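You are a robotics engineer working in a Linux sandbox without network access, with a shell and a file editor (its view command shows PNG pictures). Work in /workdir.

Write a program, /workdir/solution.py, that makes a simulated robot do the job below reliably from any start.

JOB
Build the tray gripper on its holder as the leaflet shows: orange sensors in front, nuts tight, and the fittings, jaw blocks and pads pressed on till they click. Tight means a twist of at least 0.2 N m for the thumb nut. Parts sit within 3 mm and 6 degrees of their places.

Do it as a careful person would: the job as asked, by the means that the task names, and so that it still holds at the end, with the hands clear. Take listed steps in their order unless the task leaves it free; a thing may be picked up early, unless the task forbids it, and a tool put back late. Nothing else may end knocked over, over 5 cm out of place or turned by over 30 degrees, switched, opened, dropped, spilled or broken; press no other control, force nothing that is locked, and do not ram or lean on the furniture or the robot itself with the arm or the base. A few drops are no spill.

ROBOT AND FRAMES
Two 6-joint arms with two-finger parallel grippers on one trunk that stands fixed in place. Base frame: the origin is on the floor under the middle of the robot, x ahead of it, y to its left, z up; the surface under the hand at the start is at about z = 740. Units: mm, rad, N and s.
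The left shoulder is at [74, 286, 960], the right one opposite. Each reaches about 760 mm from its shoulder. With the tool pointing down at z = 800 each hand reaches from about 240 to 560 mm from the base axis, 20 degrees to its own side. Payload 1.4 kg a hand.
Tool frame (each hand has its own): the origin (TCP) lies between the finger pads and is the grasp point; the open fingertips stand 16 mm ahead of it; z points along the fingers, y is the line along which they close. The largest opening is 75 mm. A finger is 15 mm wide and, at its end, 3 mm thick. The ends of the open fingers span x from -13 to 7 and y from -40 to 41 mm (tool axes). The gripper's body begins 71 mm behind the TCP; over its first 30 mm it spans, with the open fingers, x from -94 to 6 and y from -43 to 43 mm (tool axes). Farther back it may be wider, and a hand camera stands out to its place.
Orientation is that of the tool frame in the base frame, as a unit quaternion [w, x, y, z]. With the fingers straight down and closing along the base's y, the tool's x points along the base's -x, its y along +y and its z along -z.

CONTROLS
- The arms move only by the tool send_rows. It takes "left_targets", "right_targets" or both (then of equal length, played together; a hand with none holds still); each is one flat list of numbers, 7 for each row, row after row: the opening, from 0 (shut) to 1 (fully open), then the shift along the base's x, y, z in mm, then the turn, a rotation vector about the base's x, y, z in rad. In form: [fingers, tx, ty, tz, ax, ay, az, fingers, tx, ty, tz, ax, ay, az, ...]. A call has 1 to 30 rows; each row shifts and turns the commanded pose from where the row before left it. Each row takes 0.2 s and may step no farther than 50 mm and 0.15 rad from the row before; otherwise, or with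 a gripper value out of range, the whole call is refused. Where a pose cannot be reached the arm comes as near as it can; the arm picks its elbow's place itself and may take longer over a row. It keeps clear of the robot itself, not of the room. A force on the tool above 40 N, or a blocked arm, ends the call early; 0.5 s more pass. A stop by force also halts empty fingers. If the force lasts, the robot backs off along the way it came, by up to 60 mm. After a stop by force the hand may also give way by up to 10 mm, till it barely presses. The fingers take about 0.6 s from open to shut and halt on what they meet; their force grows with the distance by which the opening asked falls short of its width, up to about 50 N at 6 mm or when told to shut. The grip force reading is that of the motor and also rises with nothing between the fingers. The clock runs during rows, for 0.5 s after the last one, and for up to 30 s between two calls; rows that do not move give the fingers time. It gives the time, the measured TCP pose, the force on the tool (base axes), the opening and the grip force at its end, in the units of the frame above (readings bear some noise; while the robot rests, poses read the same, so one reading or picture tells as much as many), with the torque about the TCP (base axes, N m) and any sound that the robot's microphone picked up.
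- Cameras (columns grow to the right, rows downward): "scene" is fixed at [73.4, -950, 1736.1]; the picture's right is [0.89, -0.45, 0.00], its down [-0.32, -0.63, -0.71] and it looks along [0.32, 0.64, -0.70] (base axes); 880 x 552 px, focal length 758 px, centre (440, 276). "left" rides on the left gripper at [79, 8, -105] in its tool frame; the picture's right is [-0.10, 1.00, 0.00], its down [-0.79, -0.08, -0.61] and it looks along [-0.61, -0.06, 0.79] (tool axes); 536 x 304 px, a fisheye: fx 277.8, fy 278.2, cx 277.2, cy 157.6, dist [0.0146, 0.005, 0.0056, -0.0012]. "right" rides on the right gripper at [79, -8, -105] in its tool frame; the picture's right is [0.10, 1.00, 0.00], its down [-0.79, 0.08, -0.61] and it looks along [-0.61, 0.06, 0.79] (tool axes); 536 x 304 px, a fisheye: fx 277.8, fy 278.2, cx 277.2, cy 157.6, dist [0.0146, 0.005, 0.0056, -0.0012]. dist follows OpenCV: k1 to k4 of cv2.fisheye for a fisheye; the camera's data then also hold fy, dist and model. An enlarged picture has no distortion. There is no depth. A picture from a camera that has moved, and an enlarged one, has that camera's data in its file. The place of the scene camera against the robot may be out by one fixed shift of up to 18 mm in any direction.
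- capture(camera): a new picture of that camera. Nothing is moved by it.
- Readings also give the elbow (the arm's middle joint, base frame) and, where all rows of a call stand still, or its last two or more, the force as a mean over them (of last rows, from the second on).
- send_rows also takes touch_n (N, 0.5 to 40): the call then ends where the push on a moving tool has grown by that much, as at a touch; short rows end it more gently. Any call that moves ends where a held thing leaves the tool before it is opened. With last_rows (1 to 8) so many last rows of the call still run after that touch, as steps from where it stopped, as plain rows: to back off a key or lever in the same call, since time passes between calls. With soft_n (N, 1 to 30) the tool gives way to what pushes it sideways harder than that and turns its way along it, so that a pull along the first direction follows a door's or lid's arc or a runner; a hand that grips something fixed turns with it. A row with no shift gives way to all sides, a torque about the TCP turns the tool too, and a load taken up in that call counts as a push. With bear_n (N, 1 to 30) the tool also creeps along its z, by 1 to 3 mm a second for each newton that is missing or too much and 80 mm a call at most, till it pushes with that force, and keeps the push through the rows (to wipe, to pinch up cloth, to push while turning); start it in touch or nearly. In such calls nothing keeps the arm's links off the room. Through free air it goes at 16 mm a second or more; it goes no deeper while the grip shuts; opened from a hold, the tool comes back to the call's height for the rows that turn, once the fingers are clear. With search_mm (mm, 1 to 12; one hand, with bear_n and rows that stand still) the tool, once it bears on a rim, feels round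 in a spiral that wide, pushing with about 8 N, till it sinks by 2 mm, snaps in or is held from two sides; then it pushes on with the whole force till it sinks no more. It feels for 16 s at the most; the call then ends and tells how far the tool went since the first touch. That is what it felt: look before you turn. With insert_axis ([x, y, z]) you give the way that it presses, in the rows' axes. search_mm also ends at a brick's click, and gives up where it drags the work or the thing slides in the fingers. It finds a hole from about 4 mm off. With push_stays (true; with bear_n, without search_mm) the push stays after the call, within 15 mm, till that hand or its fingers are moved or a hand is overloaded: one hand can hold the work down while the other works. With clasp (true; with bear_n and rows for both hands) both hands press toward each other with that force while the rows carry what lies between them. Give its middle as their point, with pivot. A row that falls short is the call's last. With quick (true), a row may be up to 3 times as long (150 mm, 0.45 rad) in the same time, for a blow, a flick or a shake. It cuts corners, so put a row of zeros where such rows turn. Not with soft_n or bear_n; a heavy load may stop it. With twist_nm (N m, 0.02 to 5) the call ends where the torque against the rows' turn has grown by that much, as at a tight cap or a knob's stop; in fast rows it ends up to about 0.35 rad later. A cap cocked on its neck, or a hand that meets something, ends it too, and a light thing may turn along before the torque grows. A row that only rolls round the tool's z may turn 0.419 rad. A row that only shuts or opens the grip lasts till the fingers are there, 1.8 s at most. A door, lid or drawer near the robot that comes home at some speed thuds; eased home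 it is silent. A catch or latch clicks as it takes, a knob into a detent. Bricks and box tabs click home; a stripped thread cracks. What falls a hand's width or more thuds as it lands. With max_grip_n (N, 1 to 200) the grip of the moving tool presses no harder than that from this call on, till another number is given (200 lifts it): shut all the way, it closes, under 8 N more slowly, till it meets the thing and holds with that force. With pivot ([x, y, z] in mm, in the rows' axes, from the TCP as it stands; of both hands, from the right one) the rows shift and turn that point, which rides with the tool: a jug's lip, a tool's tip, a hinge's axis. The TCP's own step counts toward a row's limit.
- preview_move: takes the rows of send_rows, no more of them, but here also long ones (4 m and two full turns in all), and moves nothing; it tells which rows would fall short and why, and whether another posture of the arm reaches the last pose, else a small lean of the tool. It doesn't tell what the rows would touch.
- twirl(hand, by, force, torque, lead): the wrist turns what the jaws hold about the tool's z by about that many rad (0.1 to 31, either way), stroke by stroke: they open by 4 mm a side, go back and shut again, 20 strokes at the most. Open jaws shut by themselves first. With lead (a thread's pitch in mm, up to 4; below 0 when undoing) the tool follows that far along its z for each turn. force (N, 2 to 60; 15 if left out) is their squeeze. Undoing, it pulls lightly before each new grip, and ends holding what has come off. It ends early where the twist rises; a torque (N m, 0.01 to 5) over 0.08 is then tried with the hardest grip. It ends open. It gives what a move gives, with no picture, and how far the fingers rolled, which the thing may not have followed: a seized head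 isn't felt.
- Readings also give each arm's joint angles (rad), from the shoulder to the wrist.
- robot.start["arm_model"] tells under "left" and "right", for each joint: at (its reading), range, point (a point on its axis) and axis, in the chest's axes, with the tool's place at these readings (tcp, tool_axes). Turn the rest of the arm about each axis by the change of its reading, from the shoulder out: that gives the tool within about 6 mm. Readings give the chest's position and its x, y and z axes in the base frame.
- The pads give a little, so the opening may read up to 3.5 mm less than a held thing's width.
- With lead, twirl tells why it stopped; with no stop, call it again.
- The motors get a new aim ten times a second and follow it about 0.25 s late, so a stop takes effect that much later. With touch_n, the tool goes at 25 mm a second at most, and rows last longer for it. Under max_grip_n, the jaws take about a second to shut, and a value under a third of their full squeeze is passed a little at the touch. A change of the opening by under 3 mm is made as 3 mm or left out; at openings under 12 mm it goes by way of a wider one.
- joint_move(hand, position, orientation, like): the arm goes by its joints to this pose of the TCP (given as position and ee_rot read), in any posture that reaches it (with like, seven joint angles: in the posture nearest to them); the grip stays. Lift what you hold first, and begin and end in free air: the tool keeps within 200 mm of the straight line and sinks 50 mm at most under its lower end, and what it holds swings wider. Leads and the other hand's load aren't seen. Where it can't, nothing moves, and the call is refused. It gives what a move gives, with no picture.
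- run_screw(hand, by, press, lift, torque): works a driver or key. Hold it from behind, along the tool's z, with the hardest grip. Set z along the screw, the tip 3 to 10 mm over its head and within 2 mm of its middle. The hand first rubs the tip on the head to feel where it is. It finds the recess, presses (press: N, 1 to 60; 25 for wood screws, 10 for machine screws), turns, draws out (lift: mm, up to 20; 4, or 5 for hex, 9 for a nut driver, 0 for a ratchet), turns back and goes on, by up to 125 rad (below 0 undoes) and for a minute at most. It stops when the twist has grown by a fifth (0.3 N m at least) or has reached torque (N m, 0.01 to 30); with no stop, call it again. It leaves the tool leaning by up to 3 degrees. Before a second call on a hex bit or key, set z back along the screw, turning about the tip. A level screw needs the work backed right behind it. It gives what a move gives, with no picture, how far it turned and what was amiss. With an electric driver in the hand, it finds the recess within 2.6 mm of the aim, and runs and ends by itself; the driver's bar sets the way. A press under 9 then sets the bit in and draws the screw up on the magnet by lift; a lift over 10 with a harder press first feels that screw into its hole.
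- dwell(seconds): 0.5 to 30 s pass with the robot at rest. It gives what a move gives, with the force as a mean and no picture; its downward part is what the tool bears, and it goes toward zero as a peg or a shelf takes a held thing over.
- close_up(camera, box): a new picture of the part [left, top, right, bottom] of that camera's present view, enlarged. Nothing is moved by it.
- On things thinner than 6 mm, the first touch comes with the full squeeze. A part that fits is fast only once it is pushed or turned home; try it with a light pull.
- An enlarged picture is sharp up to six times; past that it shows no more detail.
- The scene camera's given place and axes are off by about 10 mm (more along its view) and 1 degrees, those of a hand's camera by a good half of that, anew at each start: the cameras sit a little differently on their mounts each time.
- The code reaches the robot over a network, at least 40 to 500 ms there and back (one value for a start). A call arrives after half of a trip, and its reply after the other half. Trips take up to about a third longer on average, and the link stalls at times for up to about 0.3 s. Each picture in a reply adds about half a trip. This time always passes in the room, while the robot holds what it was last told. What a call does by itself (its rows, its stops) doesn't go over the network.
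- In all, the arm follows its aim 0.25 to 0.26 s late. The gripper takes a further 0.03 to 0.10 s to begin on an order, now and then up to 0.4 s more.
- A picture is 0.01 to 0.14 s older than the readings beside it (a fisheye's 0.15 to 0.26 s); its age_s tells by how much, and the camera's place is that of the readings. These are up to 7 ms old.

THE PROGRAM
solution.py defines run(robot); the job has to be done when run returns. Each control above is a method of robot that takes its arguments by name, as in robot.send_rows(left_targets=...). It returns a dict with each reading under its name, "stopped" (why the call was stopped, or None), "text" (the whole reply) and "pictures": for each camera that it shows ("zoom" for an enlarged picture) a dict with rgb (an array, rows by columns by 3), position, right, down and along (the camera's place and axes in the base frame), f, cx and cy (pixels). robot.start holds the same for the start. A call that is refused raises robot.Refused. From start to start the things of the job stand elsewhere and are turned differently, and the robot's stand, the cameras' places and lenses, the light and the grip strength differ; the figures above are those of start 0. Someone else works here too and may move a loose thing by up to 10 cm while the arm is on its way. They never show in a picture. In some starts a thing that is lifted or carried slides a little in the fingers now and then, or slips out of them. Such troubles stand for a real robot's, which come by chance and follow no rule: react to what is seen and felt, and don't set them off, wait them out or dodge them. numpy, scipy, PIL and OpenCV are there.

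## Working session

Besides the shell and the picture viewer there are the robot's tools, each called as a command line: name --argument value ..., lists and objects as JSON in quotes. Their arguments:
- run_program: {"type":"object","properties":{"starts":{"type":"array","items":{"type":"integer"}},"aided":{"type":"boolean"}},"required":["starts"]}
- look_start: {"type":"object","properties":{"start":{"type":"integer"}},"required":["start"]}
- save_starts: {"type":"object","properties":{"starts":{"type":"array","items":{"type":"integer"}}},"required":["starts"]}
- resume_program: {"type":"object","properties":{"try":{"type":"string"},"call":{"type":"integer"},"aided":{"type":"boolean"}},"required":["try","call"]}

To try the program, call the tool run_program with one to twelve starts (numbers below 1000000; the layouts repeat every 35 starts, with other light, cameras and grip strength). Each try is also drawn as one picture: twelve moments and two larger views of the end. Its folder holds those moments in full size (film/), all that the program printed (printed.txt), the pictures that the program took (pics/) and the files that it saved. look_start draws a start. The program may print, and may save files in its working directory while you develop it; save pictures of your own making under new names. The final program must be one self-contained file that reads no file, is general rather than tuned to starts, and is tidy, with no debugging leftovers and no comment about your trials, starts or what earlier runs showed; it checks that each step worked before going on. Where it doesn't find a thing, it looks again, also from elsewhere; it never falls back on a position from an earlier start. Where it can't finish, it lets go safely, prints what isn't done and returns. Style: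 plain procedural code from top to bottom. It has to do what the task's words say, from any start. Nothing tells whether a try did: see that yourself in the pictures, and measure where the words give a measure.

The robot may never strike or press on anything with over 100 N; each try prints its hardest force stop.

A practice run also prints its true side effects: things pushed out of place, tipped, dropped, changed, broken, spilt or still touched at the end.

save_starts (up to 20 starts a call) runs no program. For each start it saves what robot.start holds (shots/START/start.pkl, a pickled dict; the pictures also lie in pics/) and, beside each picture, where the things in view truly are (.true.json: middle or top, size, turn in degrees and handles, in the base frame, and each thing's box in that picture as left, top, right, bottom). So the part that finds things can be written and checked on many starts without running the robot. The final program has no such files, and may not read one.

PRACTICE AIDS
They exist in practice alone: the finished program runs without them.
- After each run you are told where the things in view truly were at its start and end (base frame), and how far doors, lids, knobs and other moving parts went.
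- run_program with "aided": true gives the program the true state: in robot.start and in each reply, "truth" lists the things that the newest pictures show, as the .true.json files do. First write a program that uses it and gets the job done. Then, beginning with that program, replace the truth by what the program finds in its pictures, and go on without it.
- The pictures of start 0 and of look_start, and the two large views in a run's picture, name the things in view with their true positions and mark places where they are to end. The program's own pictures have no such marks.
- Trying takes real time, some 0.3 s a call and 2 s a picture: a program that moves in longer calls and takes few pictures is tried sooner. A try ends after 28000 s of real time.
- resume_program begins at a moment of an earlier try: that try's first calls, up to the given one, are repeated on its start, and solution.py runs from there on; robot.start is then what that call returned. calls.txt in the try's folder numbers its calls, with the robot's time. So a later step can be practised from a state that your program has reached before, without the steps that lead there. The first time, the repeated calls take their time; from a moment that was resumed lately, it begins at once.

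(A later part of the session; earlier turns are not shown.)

View /workdir/runs/029_start21/film.png

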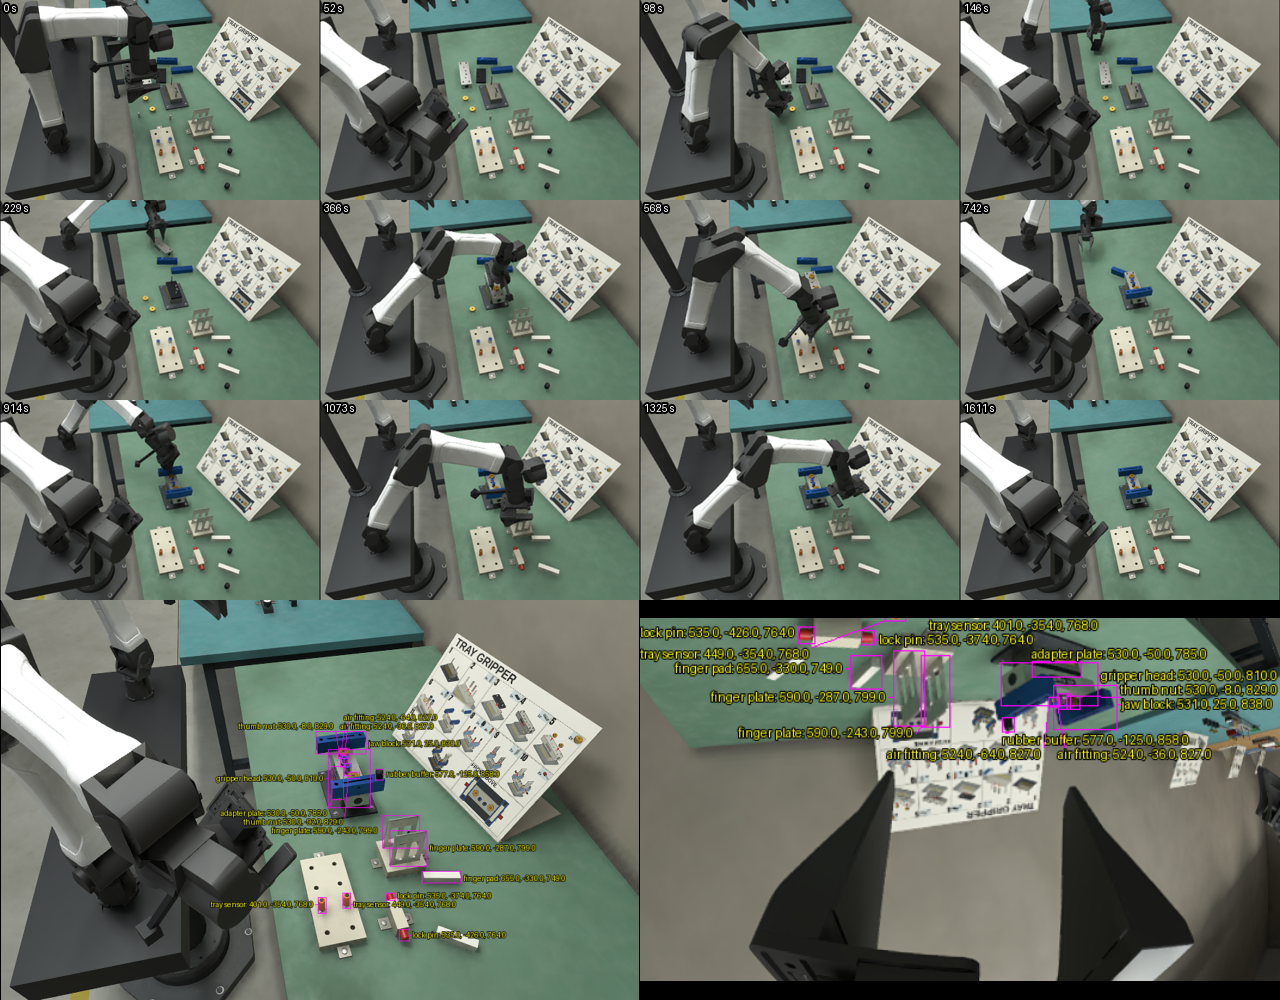

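View /workdir/runs/029_start22/film.png

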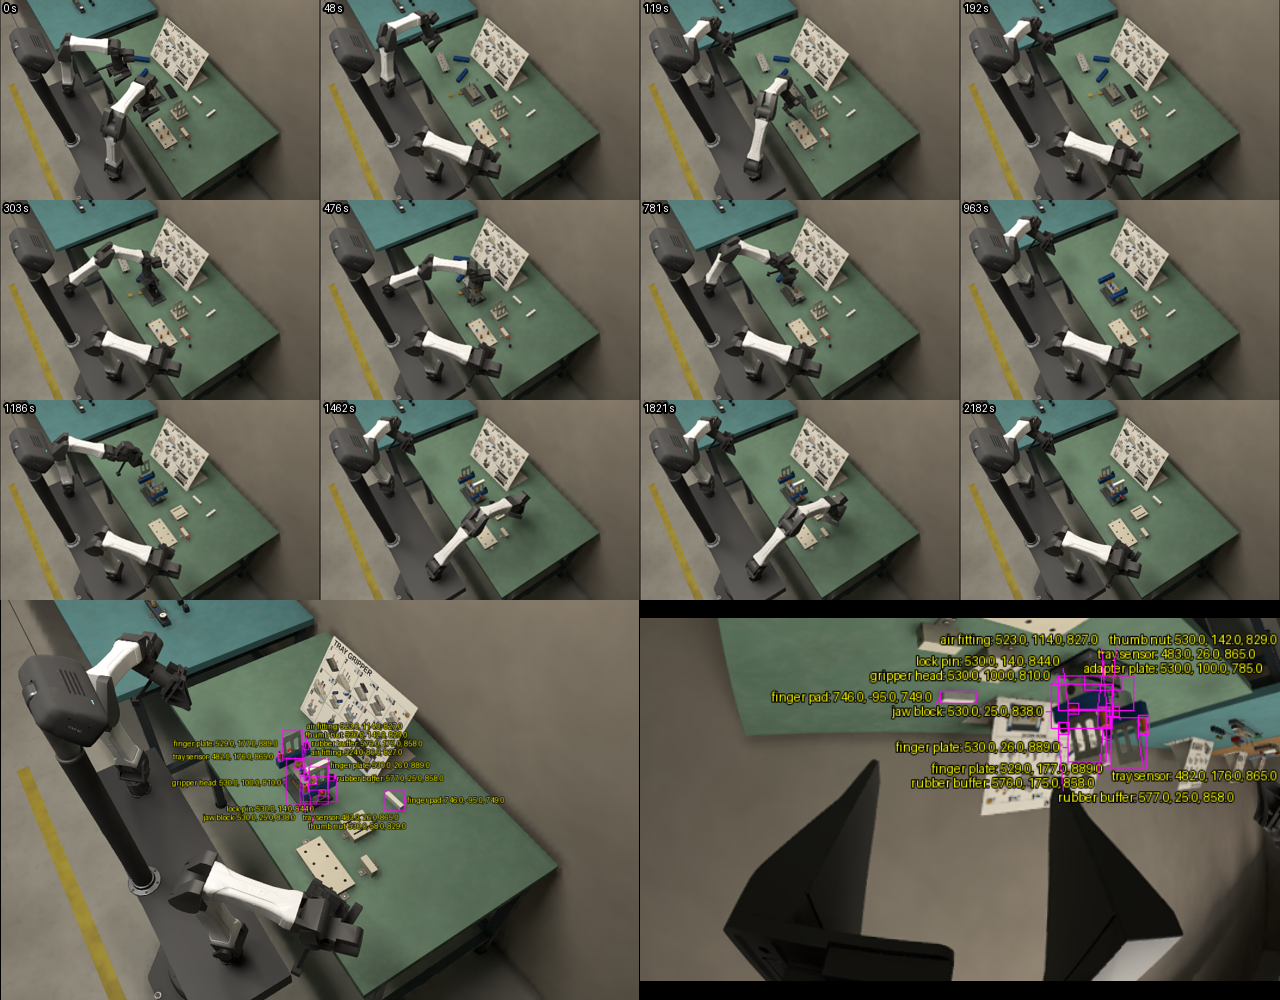

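```bash
cd /workdir; wc src/*; cat src/60_plan.py
```

```text
   107    446   3094 src/10_frames.py
   211   1953  12388 src/20_shapes.py
   116   1085   7059 src/25_parts.py
    65    577   3756 src/30_arm.py
   183   1030   7493 src/40_filter.py
   543   3749  28535 src/50_vision.py
   141   1115   8946 src/55_fallen.py
   441   3412  25118 src/60_plan.py
   301   1906  14458 src/70_motion.py
   502   3090  23974 src/80_work.py
   141    676   6103 src/90_run.py
  2751  19039 140924 total
# ---------------------------------------------------------------------------------- keeping clear

def finger_at(z, column):
    return np.interp(z, FINGER[::-1, 0], FINGER[::-1, column])


def hand_balls(hand):
    """Balls that fill a gripper: x, y, z, radius, and the side to which they move as it opens."""
    balls = [(x, y, -76, 15, 0) for x in (-85, -59, -32, -6) for y in (-33, -11, 11, 33)]
    balls += [(-44, 0, -110, 33, 0), (-44, 0, -140, 33, 0), (89, 8 if hand == "left" else -8, -119, 16, 0)]
    balls += [(x, 0, -119, 10, 0) for x in (0, 22, 44, 66)] + [(-80, 0, -106, 19, 0)]
    for z in (14.8, 11.5, 7.5, 2.5, -3, -10, -18, -27, -37, -50):
        r, back = finger_at(z, 2) / 2, finger_at(z, 1)
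        for x in np.linspace(back + r, 6 - r, int((6 - back - 2 * r) / (2.5 + 1.5 * r)) + 2):
            balls += [(x, side * r, z, r, side) for side in (-1, 1)]
    return np.array(balls, float)


BALLS = {hand: hand_balls(hand) for hand in HANDS}


def balls_at(hand, T, gap):
    """The centres and radii of a gripper's balls; the farther from the tips, the more room they are given."""
    balls = BALLS[hand]
    centres = balls[:, :3] + np.multiply.outer(np.multiply.outer(gap, balls[:, 4] / 2), Y)
    return apply(T, centres), balls[:, 3] + .03 * length(balls[:, :3] - 16 * Z).clip(10, 120) - .3


def arm_balls(hand, q):
    """The centres and radii of balls that fill the forearm, the wrist and the motor that stands out from it."""
    _, joints, axes = skeleton(hand, q)
    elbow, cuff, wrist = (joints[..., i, None, :] for i in (2, 3, 4))
    centres = [elbow + (cuff - elbow) * np.linspace(0, 1, 6)[:, None], wrist, wrist + 62 * axes[..., 4, None, :]]
    return np.concatenate(centres, axis=-2), np.r_[np.full(6, 50.), 46., 44.]


def distance_to(body, points):
    """A lower bound for how far points, in a shape's frame, are from it."""
    best = np.inf
    for planes, (low, high) in zip(body["planes"], body["boxes"]):
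        boxed = length(np.maximum(0, np.maximum(low - points, points - high)))
        depth = depth_outside(planes, points)
        best = np.minimum(best, np.where(boxed > 0, np.maximum(depth, boxed), depth))
    return best


def clearance(centres, radii, obstacles, enough):
    """For each set of balls, how far it keeps from the table and the obstacles, up to enough."""
    points, radii = centres.reshape(-1, 3), np.broadcast_to(radii, centres.shape[:-1]).ravel()
    room = np.minimum(points[:, 2] - radii - TABLE, enough)
    x, y, floor, reach = points[:, 0].copy(), points[:, 1].copy(), points[:, 2] - radii - enough, radii + enough
    for body, T in obstacles:
        corners = apply(T, body["corners"])
        low, high = corners.min(0), corners.max(0)
        near = np.flatnonzero((floor < high[2]) & (np.abs(y - (low[1] + high[1]) / 2) < reach + (high[1] - low[1]) / 2))
        near = near[np.abs(x[near] - (low[0] + high[0]) / 2) < reach[near] + (high[0] - low[0]) / 2]
        if len(near):
            room[near] = np.minimum(room[near], distance_to(body, apply(inverse(T), points[near])) - radii[near])
    return room.reshape(centres.shape[:-1]).min(-1)


def robot_clearance(hand, T, gap, obstacles, enough, load=None):
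    """How far an arm with its tool at the frames T keeps from the obstacles; load: points that ride on the tool."""
    sets = [balls_at(hand, T, gap), arm_balls(hand, joints_for(hand, T)[0])]
    sets += [] if load is None else [(apply(T, load), np.zeros(len(load)))]
    return clearance(np.concatenate([s[0] for s in sets], axis=-2), np.concatenate([s[1] for s in sets]), obstacles, enough)


def bias_of(arm, read=None):
    """By how much an arm's joints truly stand off their readings."""
    read = arm["read"] if read is None else read
    return joints_for(arm["name"], locate_hand(arm, read)[0])[0] - joints_for(arm["name"], read, as_read=True)[0]


def load_points(arm):
    if arm["holds"] is None:
        return None
    body = SHAPES[arm["holds"]["kind"]]
    return apply(relation(arm["holds"], arm)[0], np.vstack([body["corners"][::3], body["edges"][::4, :3]]))


def hazards():
    """Shapes and frames for the columns in which missing parts most likely are."""
    return [(shape(box((-r - 25, -r - 25, -300), (r + 25, r + 25, .3 * r), edges=False)), shift(t["last"]))
            for t in world["things"] if not t["known"] and t["last"] is not None for r in [SHAPES[t["kind"]]["radius"]]]


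def shortest_route(costs):
    """The cheapest chain of stops from stop 0 to stop 1, or None."""
    best, before = costs[0].copy(), np.zeros(len(costs), int)
    for _ in range(4):
        through = best[:, None] + costs
        before = np.where(through.min(0) < best - 1e-9, through.argmin(0), before)
        best = np.minimum(best, through.min(0))
    route = [1]
    while route[0]:
        route.insert(0, before[route[0]])
    return route if np.isfinite(best[1]) else None


def stops_near(arm, T):
    """Joint values through which a tool may leave the frame T, or come to it."""
    inward, end = unit((BASE[arm["name"]] - T[:3, 3]) * [1, 1, 0]), joints_for(arm["name"], T)[0]
    stops = [shift(up * Z + back * inward) @ T for up in (0, 40, 90, 160) for back in (0, 70, 150) if up or back]
    stops += [shift(up * Z) @ T @ shift(-45 * Z) for up in (0, 50)]
    q, margin = joints_for(arm["name"], np.array(stops), bias_of(arm))
    return [*q[margin > 0], *(np.r_[end[0], upper, 1.4, wrist, end[4] / 2, end[5]] for upper, wrist in ((0, 1.1), (.25, .5)))]


def odd_stops(arm, T, is_clear):
    """Stops in any direction that a hemmed-in tool can reach from the frame T, the highest first."""
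    end = joints_for(arm["name"], T)[0]
    q = end + world["random"].normal(size=(150, 6)) * [.2, .2, .25, .3, .3, .3]
    q = np.clip(q, LOWEST + bias_of(arm), HIGHEST + bias_of(arm))
    heights = balls_at(arm["name"], skeleton(arm["name"], q)[0], 0.)[0][..., 2].min(1)
    return [stop for stop in q[np.argsort(-heights)[:90]] if is_clear(end, stop, 3)][:8]


def find_path(arm, goal, gap):
    """Joint values that lead an arm's tool to the frame goal and keep clear, or None."""
    hand, load, other = arm["name"], load_points(arm), other_arm(arm)
    obstacles, ends = bodies(but=[arm["holds"]]) + [(hand_shape(other["gap"]), pose(other))], np.array([pose(arm), goal])
    obstacles += [hazard for hazard in hazards() if robot_clearance(hand, ends, gap, [hazard], 14).min() > 2]
    tight, low = (robot_clearance(hand, ends, gap, *args, load) - 1 for args in ((obstacles, 14), ([], 60)))

    def effort(a, b):
        tips = skeleton(hand, a)[0][..., :3, 3] - skeleton(hand, b)[0][..., :3, 3]
        return np.maximum(length(tips) / 300, np.abs(a - b).max(-1) * .9) + .15

    def is_clear(a, b, ample):
        """The room that is asked for grows from what there is at the ends; with ample room, so does the height,
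        and a load stays over the table."""
        T = skeleton(hand, np.linspace(a, b, int(effort(a, b) * 30) + 2))[0]
        away = length(T[:, None, :3, 3] - ends[:, :3, 3])
        if ample > 10 and (robot_clearance(hand, T, gap, [], 60, load) < np.minimum(55, (low + .3 * away).min(1))).any():
            return False
        if ample > 3 and load is not None and within_table(T[:, :3, 3]).min() < min(50, within_table(ends[:, :3, 3]).min() - 5):
            return False
        needed = np.minimum(ample, (tight + .002 * (ample - 3) ** 2 * away).min(1))
        return (robot_clearance(hand, T, gap, obstacles, 14, load) >= needed).all()

    q = np.array([*joints_for(hand, ends)[0], *stops_near(arm, ends[0]), *stops_near(arm, ends[1])])
    for i, ample in enumerate((13, 8, 8, 3)):
        if i == 2:
            q = np.array([*q, *odd_stops(arm, ends[0], is_clear), *odd_stops(arm, ends[1], is_clear)])
        costs, checked = effort(q[:, None], q), set()
        while route := shortest_route(costs):
            legs = [leg for leg in zip(route, route[1:]) if leg not in checked]
            if not legs:
                return q[route]
            for a, b in legs:
                checked |= {(a, b), (b, a)}
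                if not is_clear(q[a], q[b], ample):
                    costs[a, b] = costs[b, a] = np.inf
                    break
    return None


# ---------------------------------------------------------------------------------- choosing grips

BACK_OFF = 42.  # how far the open hand backs off a part along the fingers
EYE = np.array([79., 0., -105.])  # about where a camera is in the tool frame
SQUARE = np.zeros(2)  # the skew of fingers that come square to a part's faces

# Ever bolder ways to grip: how much of the safety margins is given up, and the skews in degrees.
BOLDNESS = ((0, [(0, 0)]), (1, [(0, 0)]), (.5, [(0, 15), (12, 0)]), (1, [(12, 15)]), (2, [(0, 0)]),
            (1, [(0, 30), (22, 0), (20, 20)]))


def grips_of(kind):
    """The ways to hold a part: tool frames and pinched spots in the part's frame, the widths and the costs."""
    if kind in world["grips"]:
        return world["grips"][kind]
    body, facts, found = SHAPES[kind], KINDS[kind], []
    for point, axis, width, halves, cost in facts["pinches"]:
        grid = np.meshgrid(*(np.linspace(-h, h, int(2 * h) + 1) for h in halves))
        pinched = np.stack(grid, axis=-1).reshape(-1, 3) + point
        anchors = [depth * Z for depth in (2, 8, 12.5, 16.5)]
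        anchors += [(x, 0, 15.3 - 1 * (width <= 8)) for x in (-5, 5) if 2 in halves or width <= 8]
        for y in (axis,) if facts["sides"] > 2 else (axis, -axis):
            z = X if axis[2] else -Z
            tilts = np.arange(1 if axis[2] and facts["sides"] > 2 else 40) * 9 * DEG
            for R in turn(np.outer(tilts, y)) @ np.c_[np.cross(y, z), y, z]:
                for anchor in anchors:
                    T = frame(R, point - R @ anchor)
                    u, _, w = apply(inverse(T), pinched).T
                    touching = pinched[(u < 5.6) & (u > finger_at(w, 1) + .4) & (w < 15.6) & (w > -16)]
                    hold = np.sqrt(12 * touching.var(0).sum()) if len(touching) > 2 else 0
                    if hold > 3:
                        lever = length((touching.mean(0) - body["middle"]) * (1 - np.abs(axis)))
                        found.append((T, width, cost + (14 + 4 * facts["mass"] * lever) / hold, touching.mean(0)))
    frames, widths, costs, spots = (np.array(column) for column in zip(*found))
    centres, _ = balls_at("left", frames, widths + 1.5)
    radii = BALLS["left"][:, 3] + 5 * (BALLS["left"][:, 4] == 0)
    fine = (distance_to(body, centres) - radii).min(1) > 0
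    world["grips"][kind] = {"frames": frames[fine], "widths": widths[fine], "costs": costs[fine], "spots": spots[fine]}
    return world["grips"][kind]


def opening_for(width, skew=SQUARE):
    return np.minimum(width + 10. + 70 * length(skew), 75.)


def pinch_frames(kind, T, seated=False, skew=SQUARE):
    """The tool's frames for a part at the frame T, by grip and spin.
    A skew leans the fingers sideways and turns them about the vertical, both about the pinched spot."""
    grips, spun = grips_of(kind), T @ spins_of(kind, seated)
    spots, tools = np.swapaxes(apply(spun, grips["spots"]), 0, 1), spun @ grips["frames"][:, None]
    turns = turn((skew[0] * np.cross(Z, tools[..., :3, 1]) + skew[1] * Z).reshape(-1, 3))
    return shift(spots) @ frame(turns).reshape(tools.shape) @ shift(-spots) @ tools


def spins_of(kind, seated=False):
    """The turns that leave a part the same. A loose dowel is also the same end for end."""
    sides = ROUND if seated and kind == "nut" else KINDS[kind]["sides"]
    spins = about(Z, np.arange(sides) * 2 * np.pi / sides)
    return np.concatenate([spins, half_turn(kind, X) @ spins]) if kind == "dowel" and not seated else spins


def posture_costs(hand, tools, way_out, bias, slack=0.):
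    """What it costs to work with the tool at these frames, apart from obstacles; infinite out of reach."""
    q, margin = joints_for(hand, tools, bias)
    margin, bend = margin + .04 * slack, q[..., 2]
    near = margin > 0
    for T in (tools[near] @ shift(-BACK_OFF * Z), shift(way_out) @ tools[near]):
        q, left = joints_for(hand, T, bias)
        margin[near], bend[near] = np.minimum(margin[near], left + .02 + .04 * slack), np.minimum(bend[near], q[..., 2] + .08)
    view, stretch = np.arcsin(tools[..., 2, :3] @ unit(EYE)), np.maximum(.75 - bend, 0) / .22
    costs = ((view - 46 * DEG) / (30 * DEG)) ** 2 + 2 * tools[..., 2, 1] ** 2 + stretch ** 2 + .1 / (np.maximum(margin, 0) + .03)
    return np.where(margin > .025, costs, np.inf)


def tool_costs(hand, tools, gaps, way_out, obstacles, slack=0.):
    """What it costs to take or leave a part with the tool at these frames; infinite where the arm cannot.
    A slack of 1 gives up the safety margins."""
    cost = posture_costs(hand, tools, way_out, bias_of(world[hand]), slack)
    gaps = np.broadcast_to(gaps, cost.shape)
    for away, back, needed in ((0, 0, 1.), (0, 1, 4.), (1, 0, 2.), (0, .4, 1.5)):
        near = np.isfinite(cost)
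        if near.any():
            frames = shift(away * way_out) @ tools[near] @ shift(-back * BACK_OFF * Z)
            room = robot_clearance(hand, frames, gaps[near], obstacles, 8) - needed + 1.3 * slack
            cost[near] += np.where(room > 0, .5 / (np.abs(room) + .3), np.inf)
    return cost


def station_costs(thing, T, way_out, seated=False, slack=0., skew=SQUARE, later=()):
    """The cost of taking or leaving a part at the frame T, by arm, grip and spin of the part. The camera should see it.
    Skewed fingers both have to meet the part, which they turn as they shut. later: obstacles that are yet to come."""
    tools, obstacles = pinch_frames(thing["kind"], T, seated, skew), [*bodies(but=[] if skew.any() else [thing]), *later]
    widths = np.broadcast_to(grips_of(thing["kind"])["widths"][:, None], tools.shape[:2])
    costs = np.array([tool_costs(hand, tools, opening_for(widths, skew), way_out, obstacles, slack) for hand in HANDS])
    near = np.isfinite(costs).any(0)
    if near.any():
        top = apply(T, SHAPES[thing["kind"]]["middle"] * [1, 1, 1.5])
        costs[:, near] += 5 * hidden(top + seated * way_out, apply(tools[near], EYE) + seated * way_out, bodies(but=[thing]))
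    if skew.any() and near.any():
        centres, radii = balls_at("left", inverse(T) @ tools[near] @ shift(-2 * Z), widths[near] - 1)
        met = distance_to(SHAPES[thing["kind"]], centres) < radii
        costs[:, near] += np.where(np.all([met[:, BALLS["left"][:, 4] == side].any(1) for side in (-1, 1)], axis=0), 0, np.inf)
    return costs


def way_out_of(thing):
    """The shift that frees a part from where it is."""
    if thing["on"] is None:
        return 30 * Z
    return pose(thing)[:3, 2] * (KINDS[thing["kind"]]["travel"] + 12)


def seat_of(step):
    return pose(step["on"]) @ step["seat"]


def way_to(step, beyond=12.):
    """The shift from a seat to where a part is clear of it by that much."""
    return seat_of(step)[:3, 2] * (KINDS[step["kind"]]["travel"] + beyond)


def free_spots(thing):
    """Open places on the table, spread over its near part."""
    grid = np.stack(np.meshgrid(np.arange(290, 561, 18.), np.arange(-468, 469, 18.), [TABLE + 5]), axis=-1).reshape(-1, 3)
    room = np.min([distance_to(body, apply(inverse(T), grid)) for body, T in bodies(but=[thing])], axis=0)
    room = np.minimum(np.minimum(room, within_table(grid) - 25) - SHAPES[thing["kind"]]["radius"], 70)
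    cells = (grid[:, 0] > 420) * 100 + np.round(grid[:, 1] / 150)
    best = [np.flatnonzero(cells == c)[room[cells == c].argmax()] for c in np.unique(cells)]
    return [grid[i, :2] for i in best if room[i] > 14]


def layovers(thing):
    """Frames in which a part may be set down on its way, with rough costs by arm and grip."""
    kind, grips, spots = thing["kind"], grips_of(thing["kind"]), free_spots(thing)
    frames, costs = [], []
    for rest, price in LAYOVERS[kind]:
        upright_round = KINDS[kind]["sides"] > 2 and abs(rest[2, 2]) > .9
        places = np.array([resting(kind, about(Z, yaw * DEG) @ rest, *spot) for spot in spots
                           for yaw in range(0, 1 if upright_round else 360, 20)])
        tools = spins_of(kind)[:None if KINDS[kind]["sides"] > 2 else 1] @ grips["frames"][:, None]
        gaps = np.broadcast_to(opening_for(grips["widths"])[:, None], tools.shape[:2])
        room = clearance(*balls_at("left", places[0] @ tools, gaps), [], 8) - 1
        cost = np.full((len(places), 2) + room.shape, np.inf, np.float32)
        for i, hand in enumerate(HANDS):
            postures = posture_costs(hand, places[:, None] @ tools[room > 0], 30 * Z, bias_of(world[hand]))
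            cost[:, i][:, room > 0] = postures + .5 / (room[room > 0] + .3) + price / 2
        frames.append(places)
        costs.append(cost.min(-1))
    return np.concatenate(frames), np.concatenate(costs), np.repeat([p for _, p in LAYOVERS[kind]], [len(f) for f in frames])


def plan(thing, seat, at_seat, shunned, slack, skew, later=()):
    """The next leg of a part's way to its seat: cost, arm, grip, where it goes and whether that is the seat.
    With obstacles that are yet to come, it goes to a place on the table where they do not hinder."""
    kind, grips, leg = thing["kind"], grips_of(thing["kind"]), 5.
    start = station_costs(thing, pose(thing), way_out_of(thing), False, slack, skew)
    taking = start.min(-1) + grips["costs"] + shunned
    if not np.isfinite(taking.min() + at_seat.min()):
        return None
    onward, stop = at_seat.min(-1), np.full(taking.shape, -1)
    exact = {}
    if later or (taking + onward).min() > taking.min() + onward.min() + leg + 2:
        frames, rough, prices = layovers(thing)
        middles = apply(frames, SHAPES[kind]["middle"])
        for tries in range(31):
            rough[~np.isin(np.arange(len(frames)), list(exact))] += np.inf if tries == 30 else 0
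            onward, stop, routes = at_seat.min(-1), np.full(taking.shape, -1), []
            for must_stop in (False, False, bool(later)):
                leaving = (rough + (onward + grips["costs"])).reshape(len(frames), -1)
                onward = np.where(must_stop, np.inf, onward)
                routes.append((stop, leaving.argmin(1)))
                through = rough + (leaving.min(1) + leg)[:, None, None]
                stop = np.where(through.min(0) < onward, through.argmin(0), stop)
                onward = np.minimum(onward, through.min(0))
            unsure, i = [], stop.flat[(taking + onward).argmin()]
            for earlier, choices in routes[::-1]:
                if i >= 0:
                    unsure += [i] * (i not in exact)
                    i = earlier.flat[choices[i]]
            for i in unsure:
                rough[(length(middles - middles[i]) < 40) & ~np.isin(np.arange(len(frames)), list(exact))] += .15
                exact[i] = station_costs(thing, frames[i], 30 * Z, later=later)
                rough[i] = exact[i].min(-1) + prices[i] / 2
            if not unsure:
                break
    h, g = np.unravel_index((taking + onward).argmin(), taking.shape)
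    if not np.isfinite(taking[h, g] + onward[h, g]):
        return None
    i, tool = stop[h, g], pinch_frames(kind, pose(thing), False, skew)[g, start[h, g].argmin()]
    spin = inverse(pose(thing)) @ tool @ inverse(grips["frames"][g])
    target = seat @ spins_of(kind, True)[at_seat[h, g].argmin()] if i < 0 else frames[i] @ spins_of(kind)[exact[i][h, g].argmin()]
    return {"cost": taking[h, g] + onward[h, g], "arm": world[HANDS[h]], "spin": spin, "grip": grips["frames"][g],
            "width": grips["widths"][g], "slack": slack, "skew": skew, "target": target, "final": i < 0}


def candidates(kind):
    """The parts that may be taken for a step; one that has strayed comes first."""
    parts = [t for t in things(kind) if not t["done"]]
    return [t for t in parts if t["last"] is not None][:1] or parts


def next_leg(step, shunned):
    """The part that is best taken for a step and its next leg, by bolder grips where there is no safe one.
    None if there is none."""
    parts = candidates(step["kind"])
    for slack, sizes in BOLDNESS if parts else ():
        at_seat = station_costs(parts[0], seat_of(step), way_to(step), True, min(slack, 1))
        skews = np.unique([(a * lean, b * yaw) for lean, yaw in sizes for a in (-1, 1) for b in (-1, 1)], axis=0) * DEG
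        legs = [(t, leg) for t in parts for skew in skews if t["on"] is None or not skew.any()
                if (leg := plan(t, seat_of(step), at_seat, shunned, slack, skew))]
        if legs:
            return min(legs, key=lambda pair: pair[1]["cost"])
    return None


def way_aside(thing):
    """A leg to an open place for a loose part that the growing assembly would hem in. None for any other."""
    places = [(step, pose(things("holder")[0]) @ step["place"]) for step in world["steps"] if step["part"] is None]
    own = max((i for i, (step, _) in enumerate(places) if step["kind"] == thing["kind"]), default=0)
    later, seat = [(SHAPES[step["kind"]], T) for step, T in places[:own]], places[own][1]
    for slack in (0, 1) if later else ():
        now, then = ((station_costs(thing, pose(thing), 30 * Z, False, slack, SQUARE, more).min(-1)
                      + grips_of(thing["kind"])["costs"]).min() for more in ([], later))
        if then > now + 7:
            at_seat = station_costs(thing, seat, seat[:3, 2] * 25, True, 1, SQUARE, later)
            return plan(thing, seat, at_seat, 0, slack, SQUARE, later)
        if np.isfinite(then):
            break
    return None


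def fingertip_frames(point):
    """Tool frames, in many attitudes, whose lowest fingertip corner is at a point."""
    R = np.array([about(Z, yaw * DEG) @ about(Y, (180 - tilt) * DEG) @ about(X, side * DEG)
                  for yaw in range(0, 360, 15) for tilt in range(-54, 73, 9) for side in (-25, 0, 25)])
    return shift(point) @ R @ shift(-16 * Z + np.outer(5 * np.sign(R[:, 2, 0].round(3)), X))


def pushes(thing):
    """Ways to push a part across the table without sliding along it: the point on its outline,
    the direction, and the part's frames after each 5 mm."""
    body, corners = SHAPES[thing["kind"]], corners_of(thing)
    outline = np.insert(ConvexHull(corners[:, :2]).equations, 2, 0, axis=1)
    for way in about(Z, np.arange(16) * np.pi / 8)[:, :3, 0]:
        across = (corners - middle(thing)) @ np.cross(Z, way)
        for aside in (0, .75 * across.min(), .75 * across.max())[:1 + 2 * (body["radius"] > 30)]:
            origin, facing = middle(thing) + aside * np.cross(Z, way), outline[outline[:, :3] @ way < -1e-3]
            entries = -(facing[:, :3] @ origin + facing[:, 3]) / (facing[:, :3] @ way)
            point, inward, frames = origin + entries.max() * way, -facing[entries.argmax(), :3], [pose(thing)]
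            for far in range(0, 90, 5):
                lever = (point + far * way - apply(frames[-1], body["middle"])) * [1, 1, 0]
                rate = np.cross(lever, way)[2] / (.3 * body["radius"] ** 2 + lever @ lever)
                if unit(way - rate * np.cross(Z, lever)) @ inward < .8 and (aside or body["radius"] > 30):
                    break
                frames.append(shift(point + (far + 5) * way) @ about(Z, 5 * rate) @ shift(-point - far * way) @ frames[-1])
                inward = turn(5 * rate * Z) @ inward
            yield point, way, frames


def plan_nudge(thing, slack):
    """How the shut fingertips best push a part to where it is easier to grip:
    arm, tool frame, shift, and where the part's middle will be. None if they cannot."""
    kind, heights, options = thing["kind"], corners_of(thing)[:, 2], []
    obstacles, firm, body = bodies(but=[thing]), bodies(but=loose_things()), SHAPES[thing["kind"]]
    for point, way, frames in pushes(thing):
        tools = fingertip_frames(np.r_[point[:2] - 9 * way[:2], heights.min() + max(2, .3 * np.ptp(heights))])
        costs = np.array([tool_costs(hand, tools, 0., 15 * Z, bodies(), slack) for hand in HANDS])
        for far in (far for far in (15, 30, 45, 65, 90) if far < 5 * len(frames)):
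            there, ends = frames[far // 5], shift((far + 7) * way) @ tools
            ahead = obstacles + [(body, shift(7 * way) @ there)]
            costs = np.maximum(costs, [tool_costs(hand, ends, 0., 15 * Z, ahead, slack) for hand in HANDS])
            if not np.isfinite(costs.min()) or room_for(kind, there, firm) < min(room_for(kind, frames[0], firm), 0) - 2:
                break
            place = apply(there, body["middle"])
            grip = (station_costs(thing, there, 30 * Z, slack=1).min(-1) + grips_of(kind)["costs"]).min()
            reach = min(length((place - BASE[hand])[:2]) for hand in HANDS)
            hand, i = np.unravel_index(costs.argmin(), costs.shape)
            if within_table(place) > 60:
                options.append((min(grip, 30) + reach / 30 + costs.min() / 3 + 3 * world["random"].random(),
                                world[HANDS[hand]], tools[i], (far + 7) * way, place))
    return min(options, key=lambda option: option[0])[1:] if options else None
```

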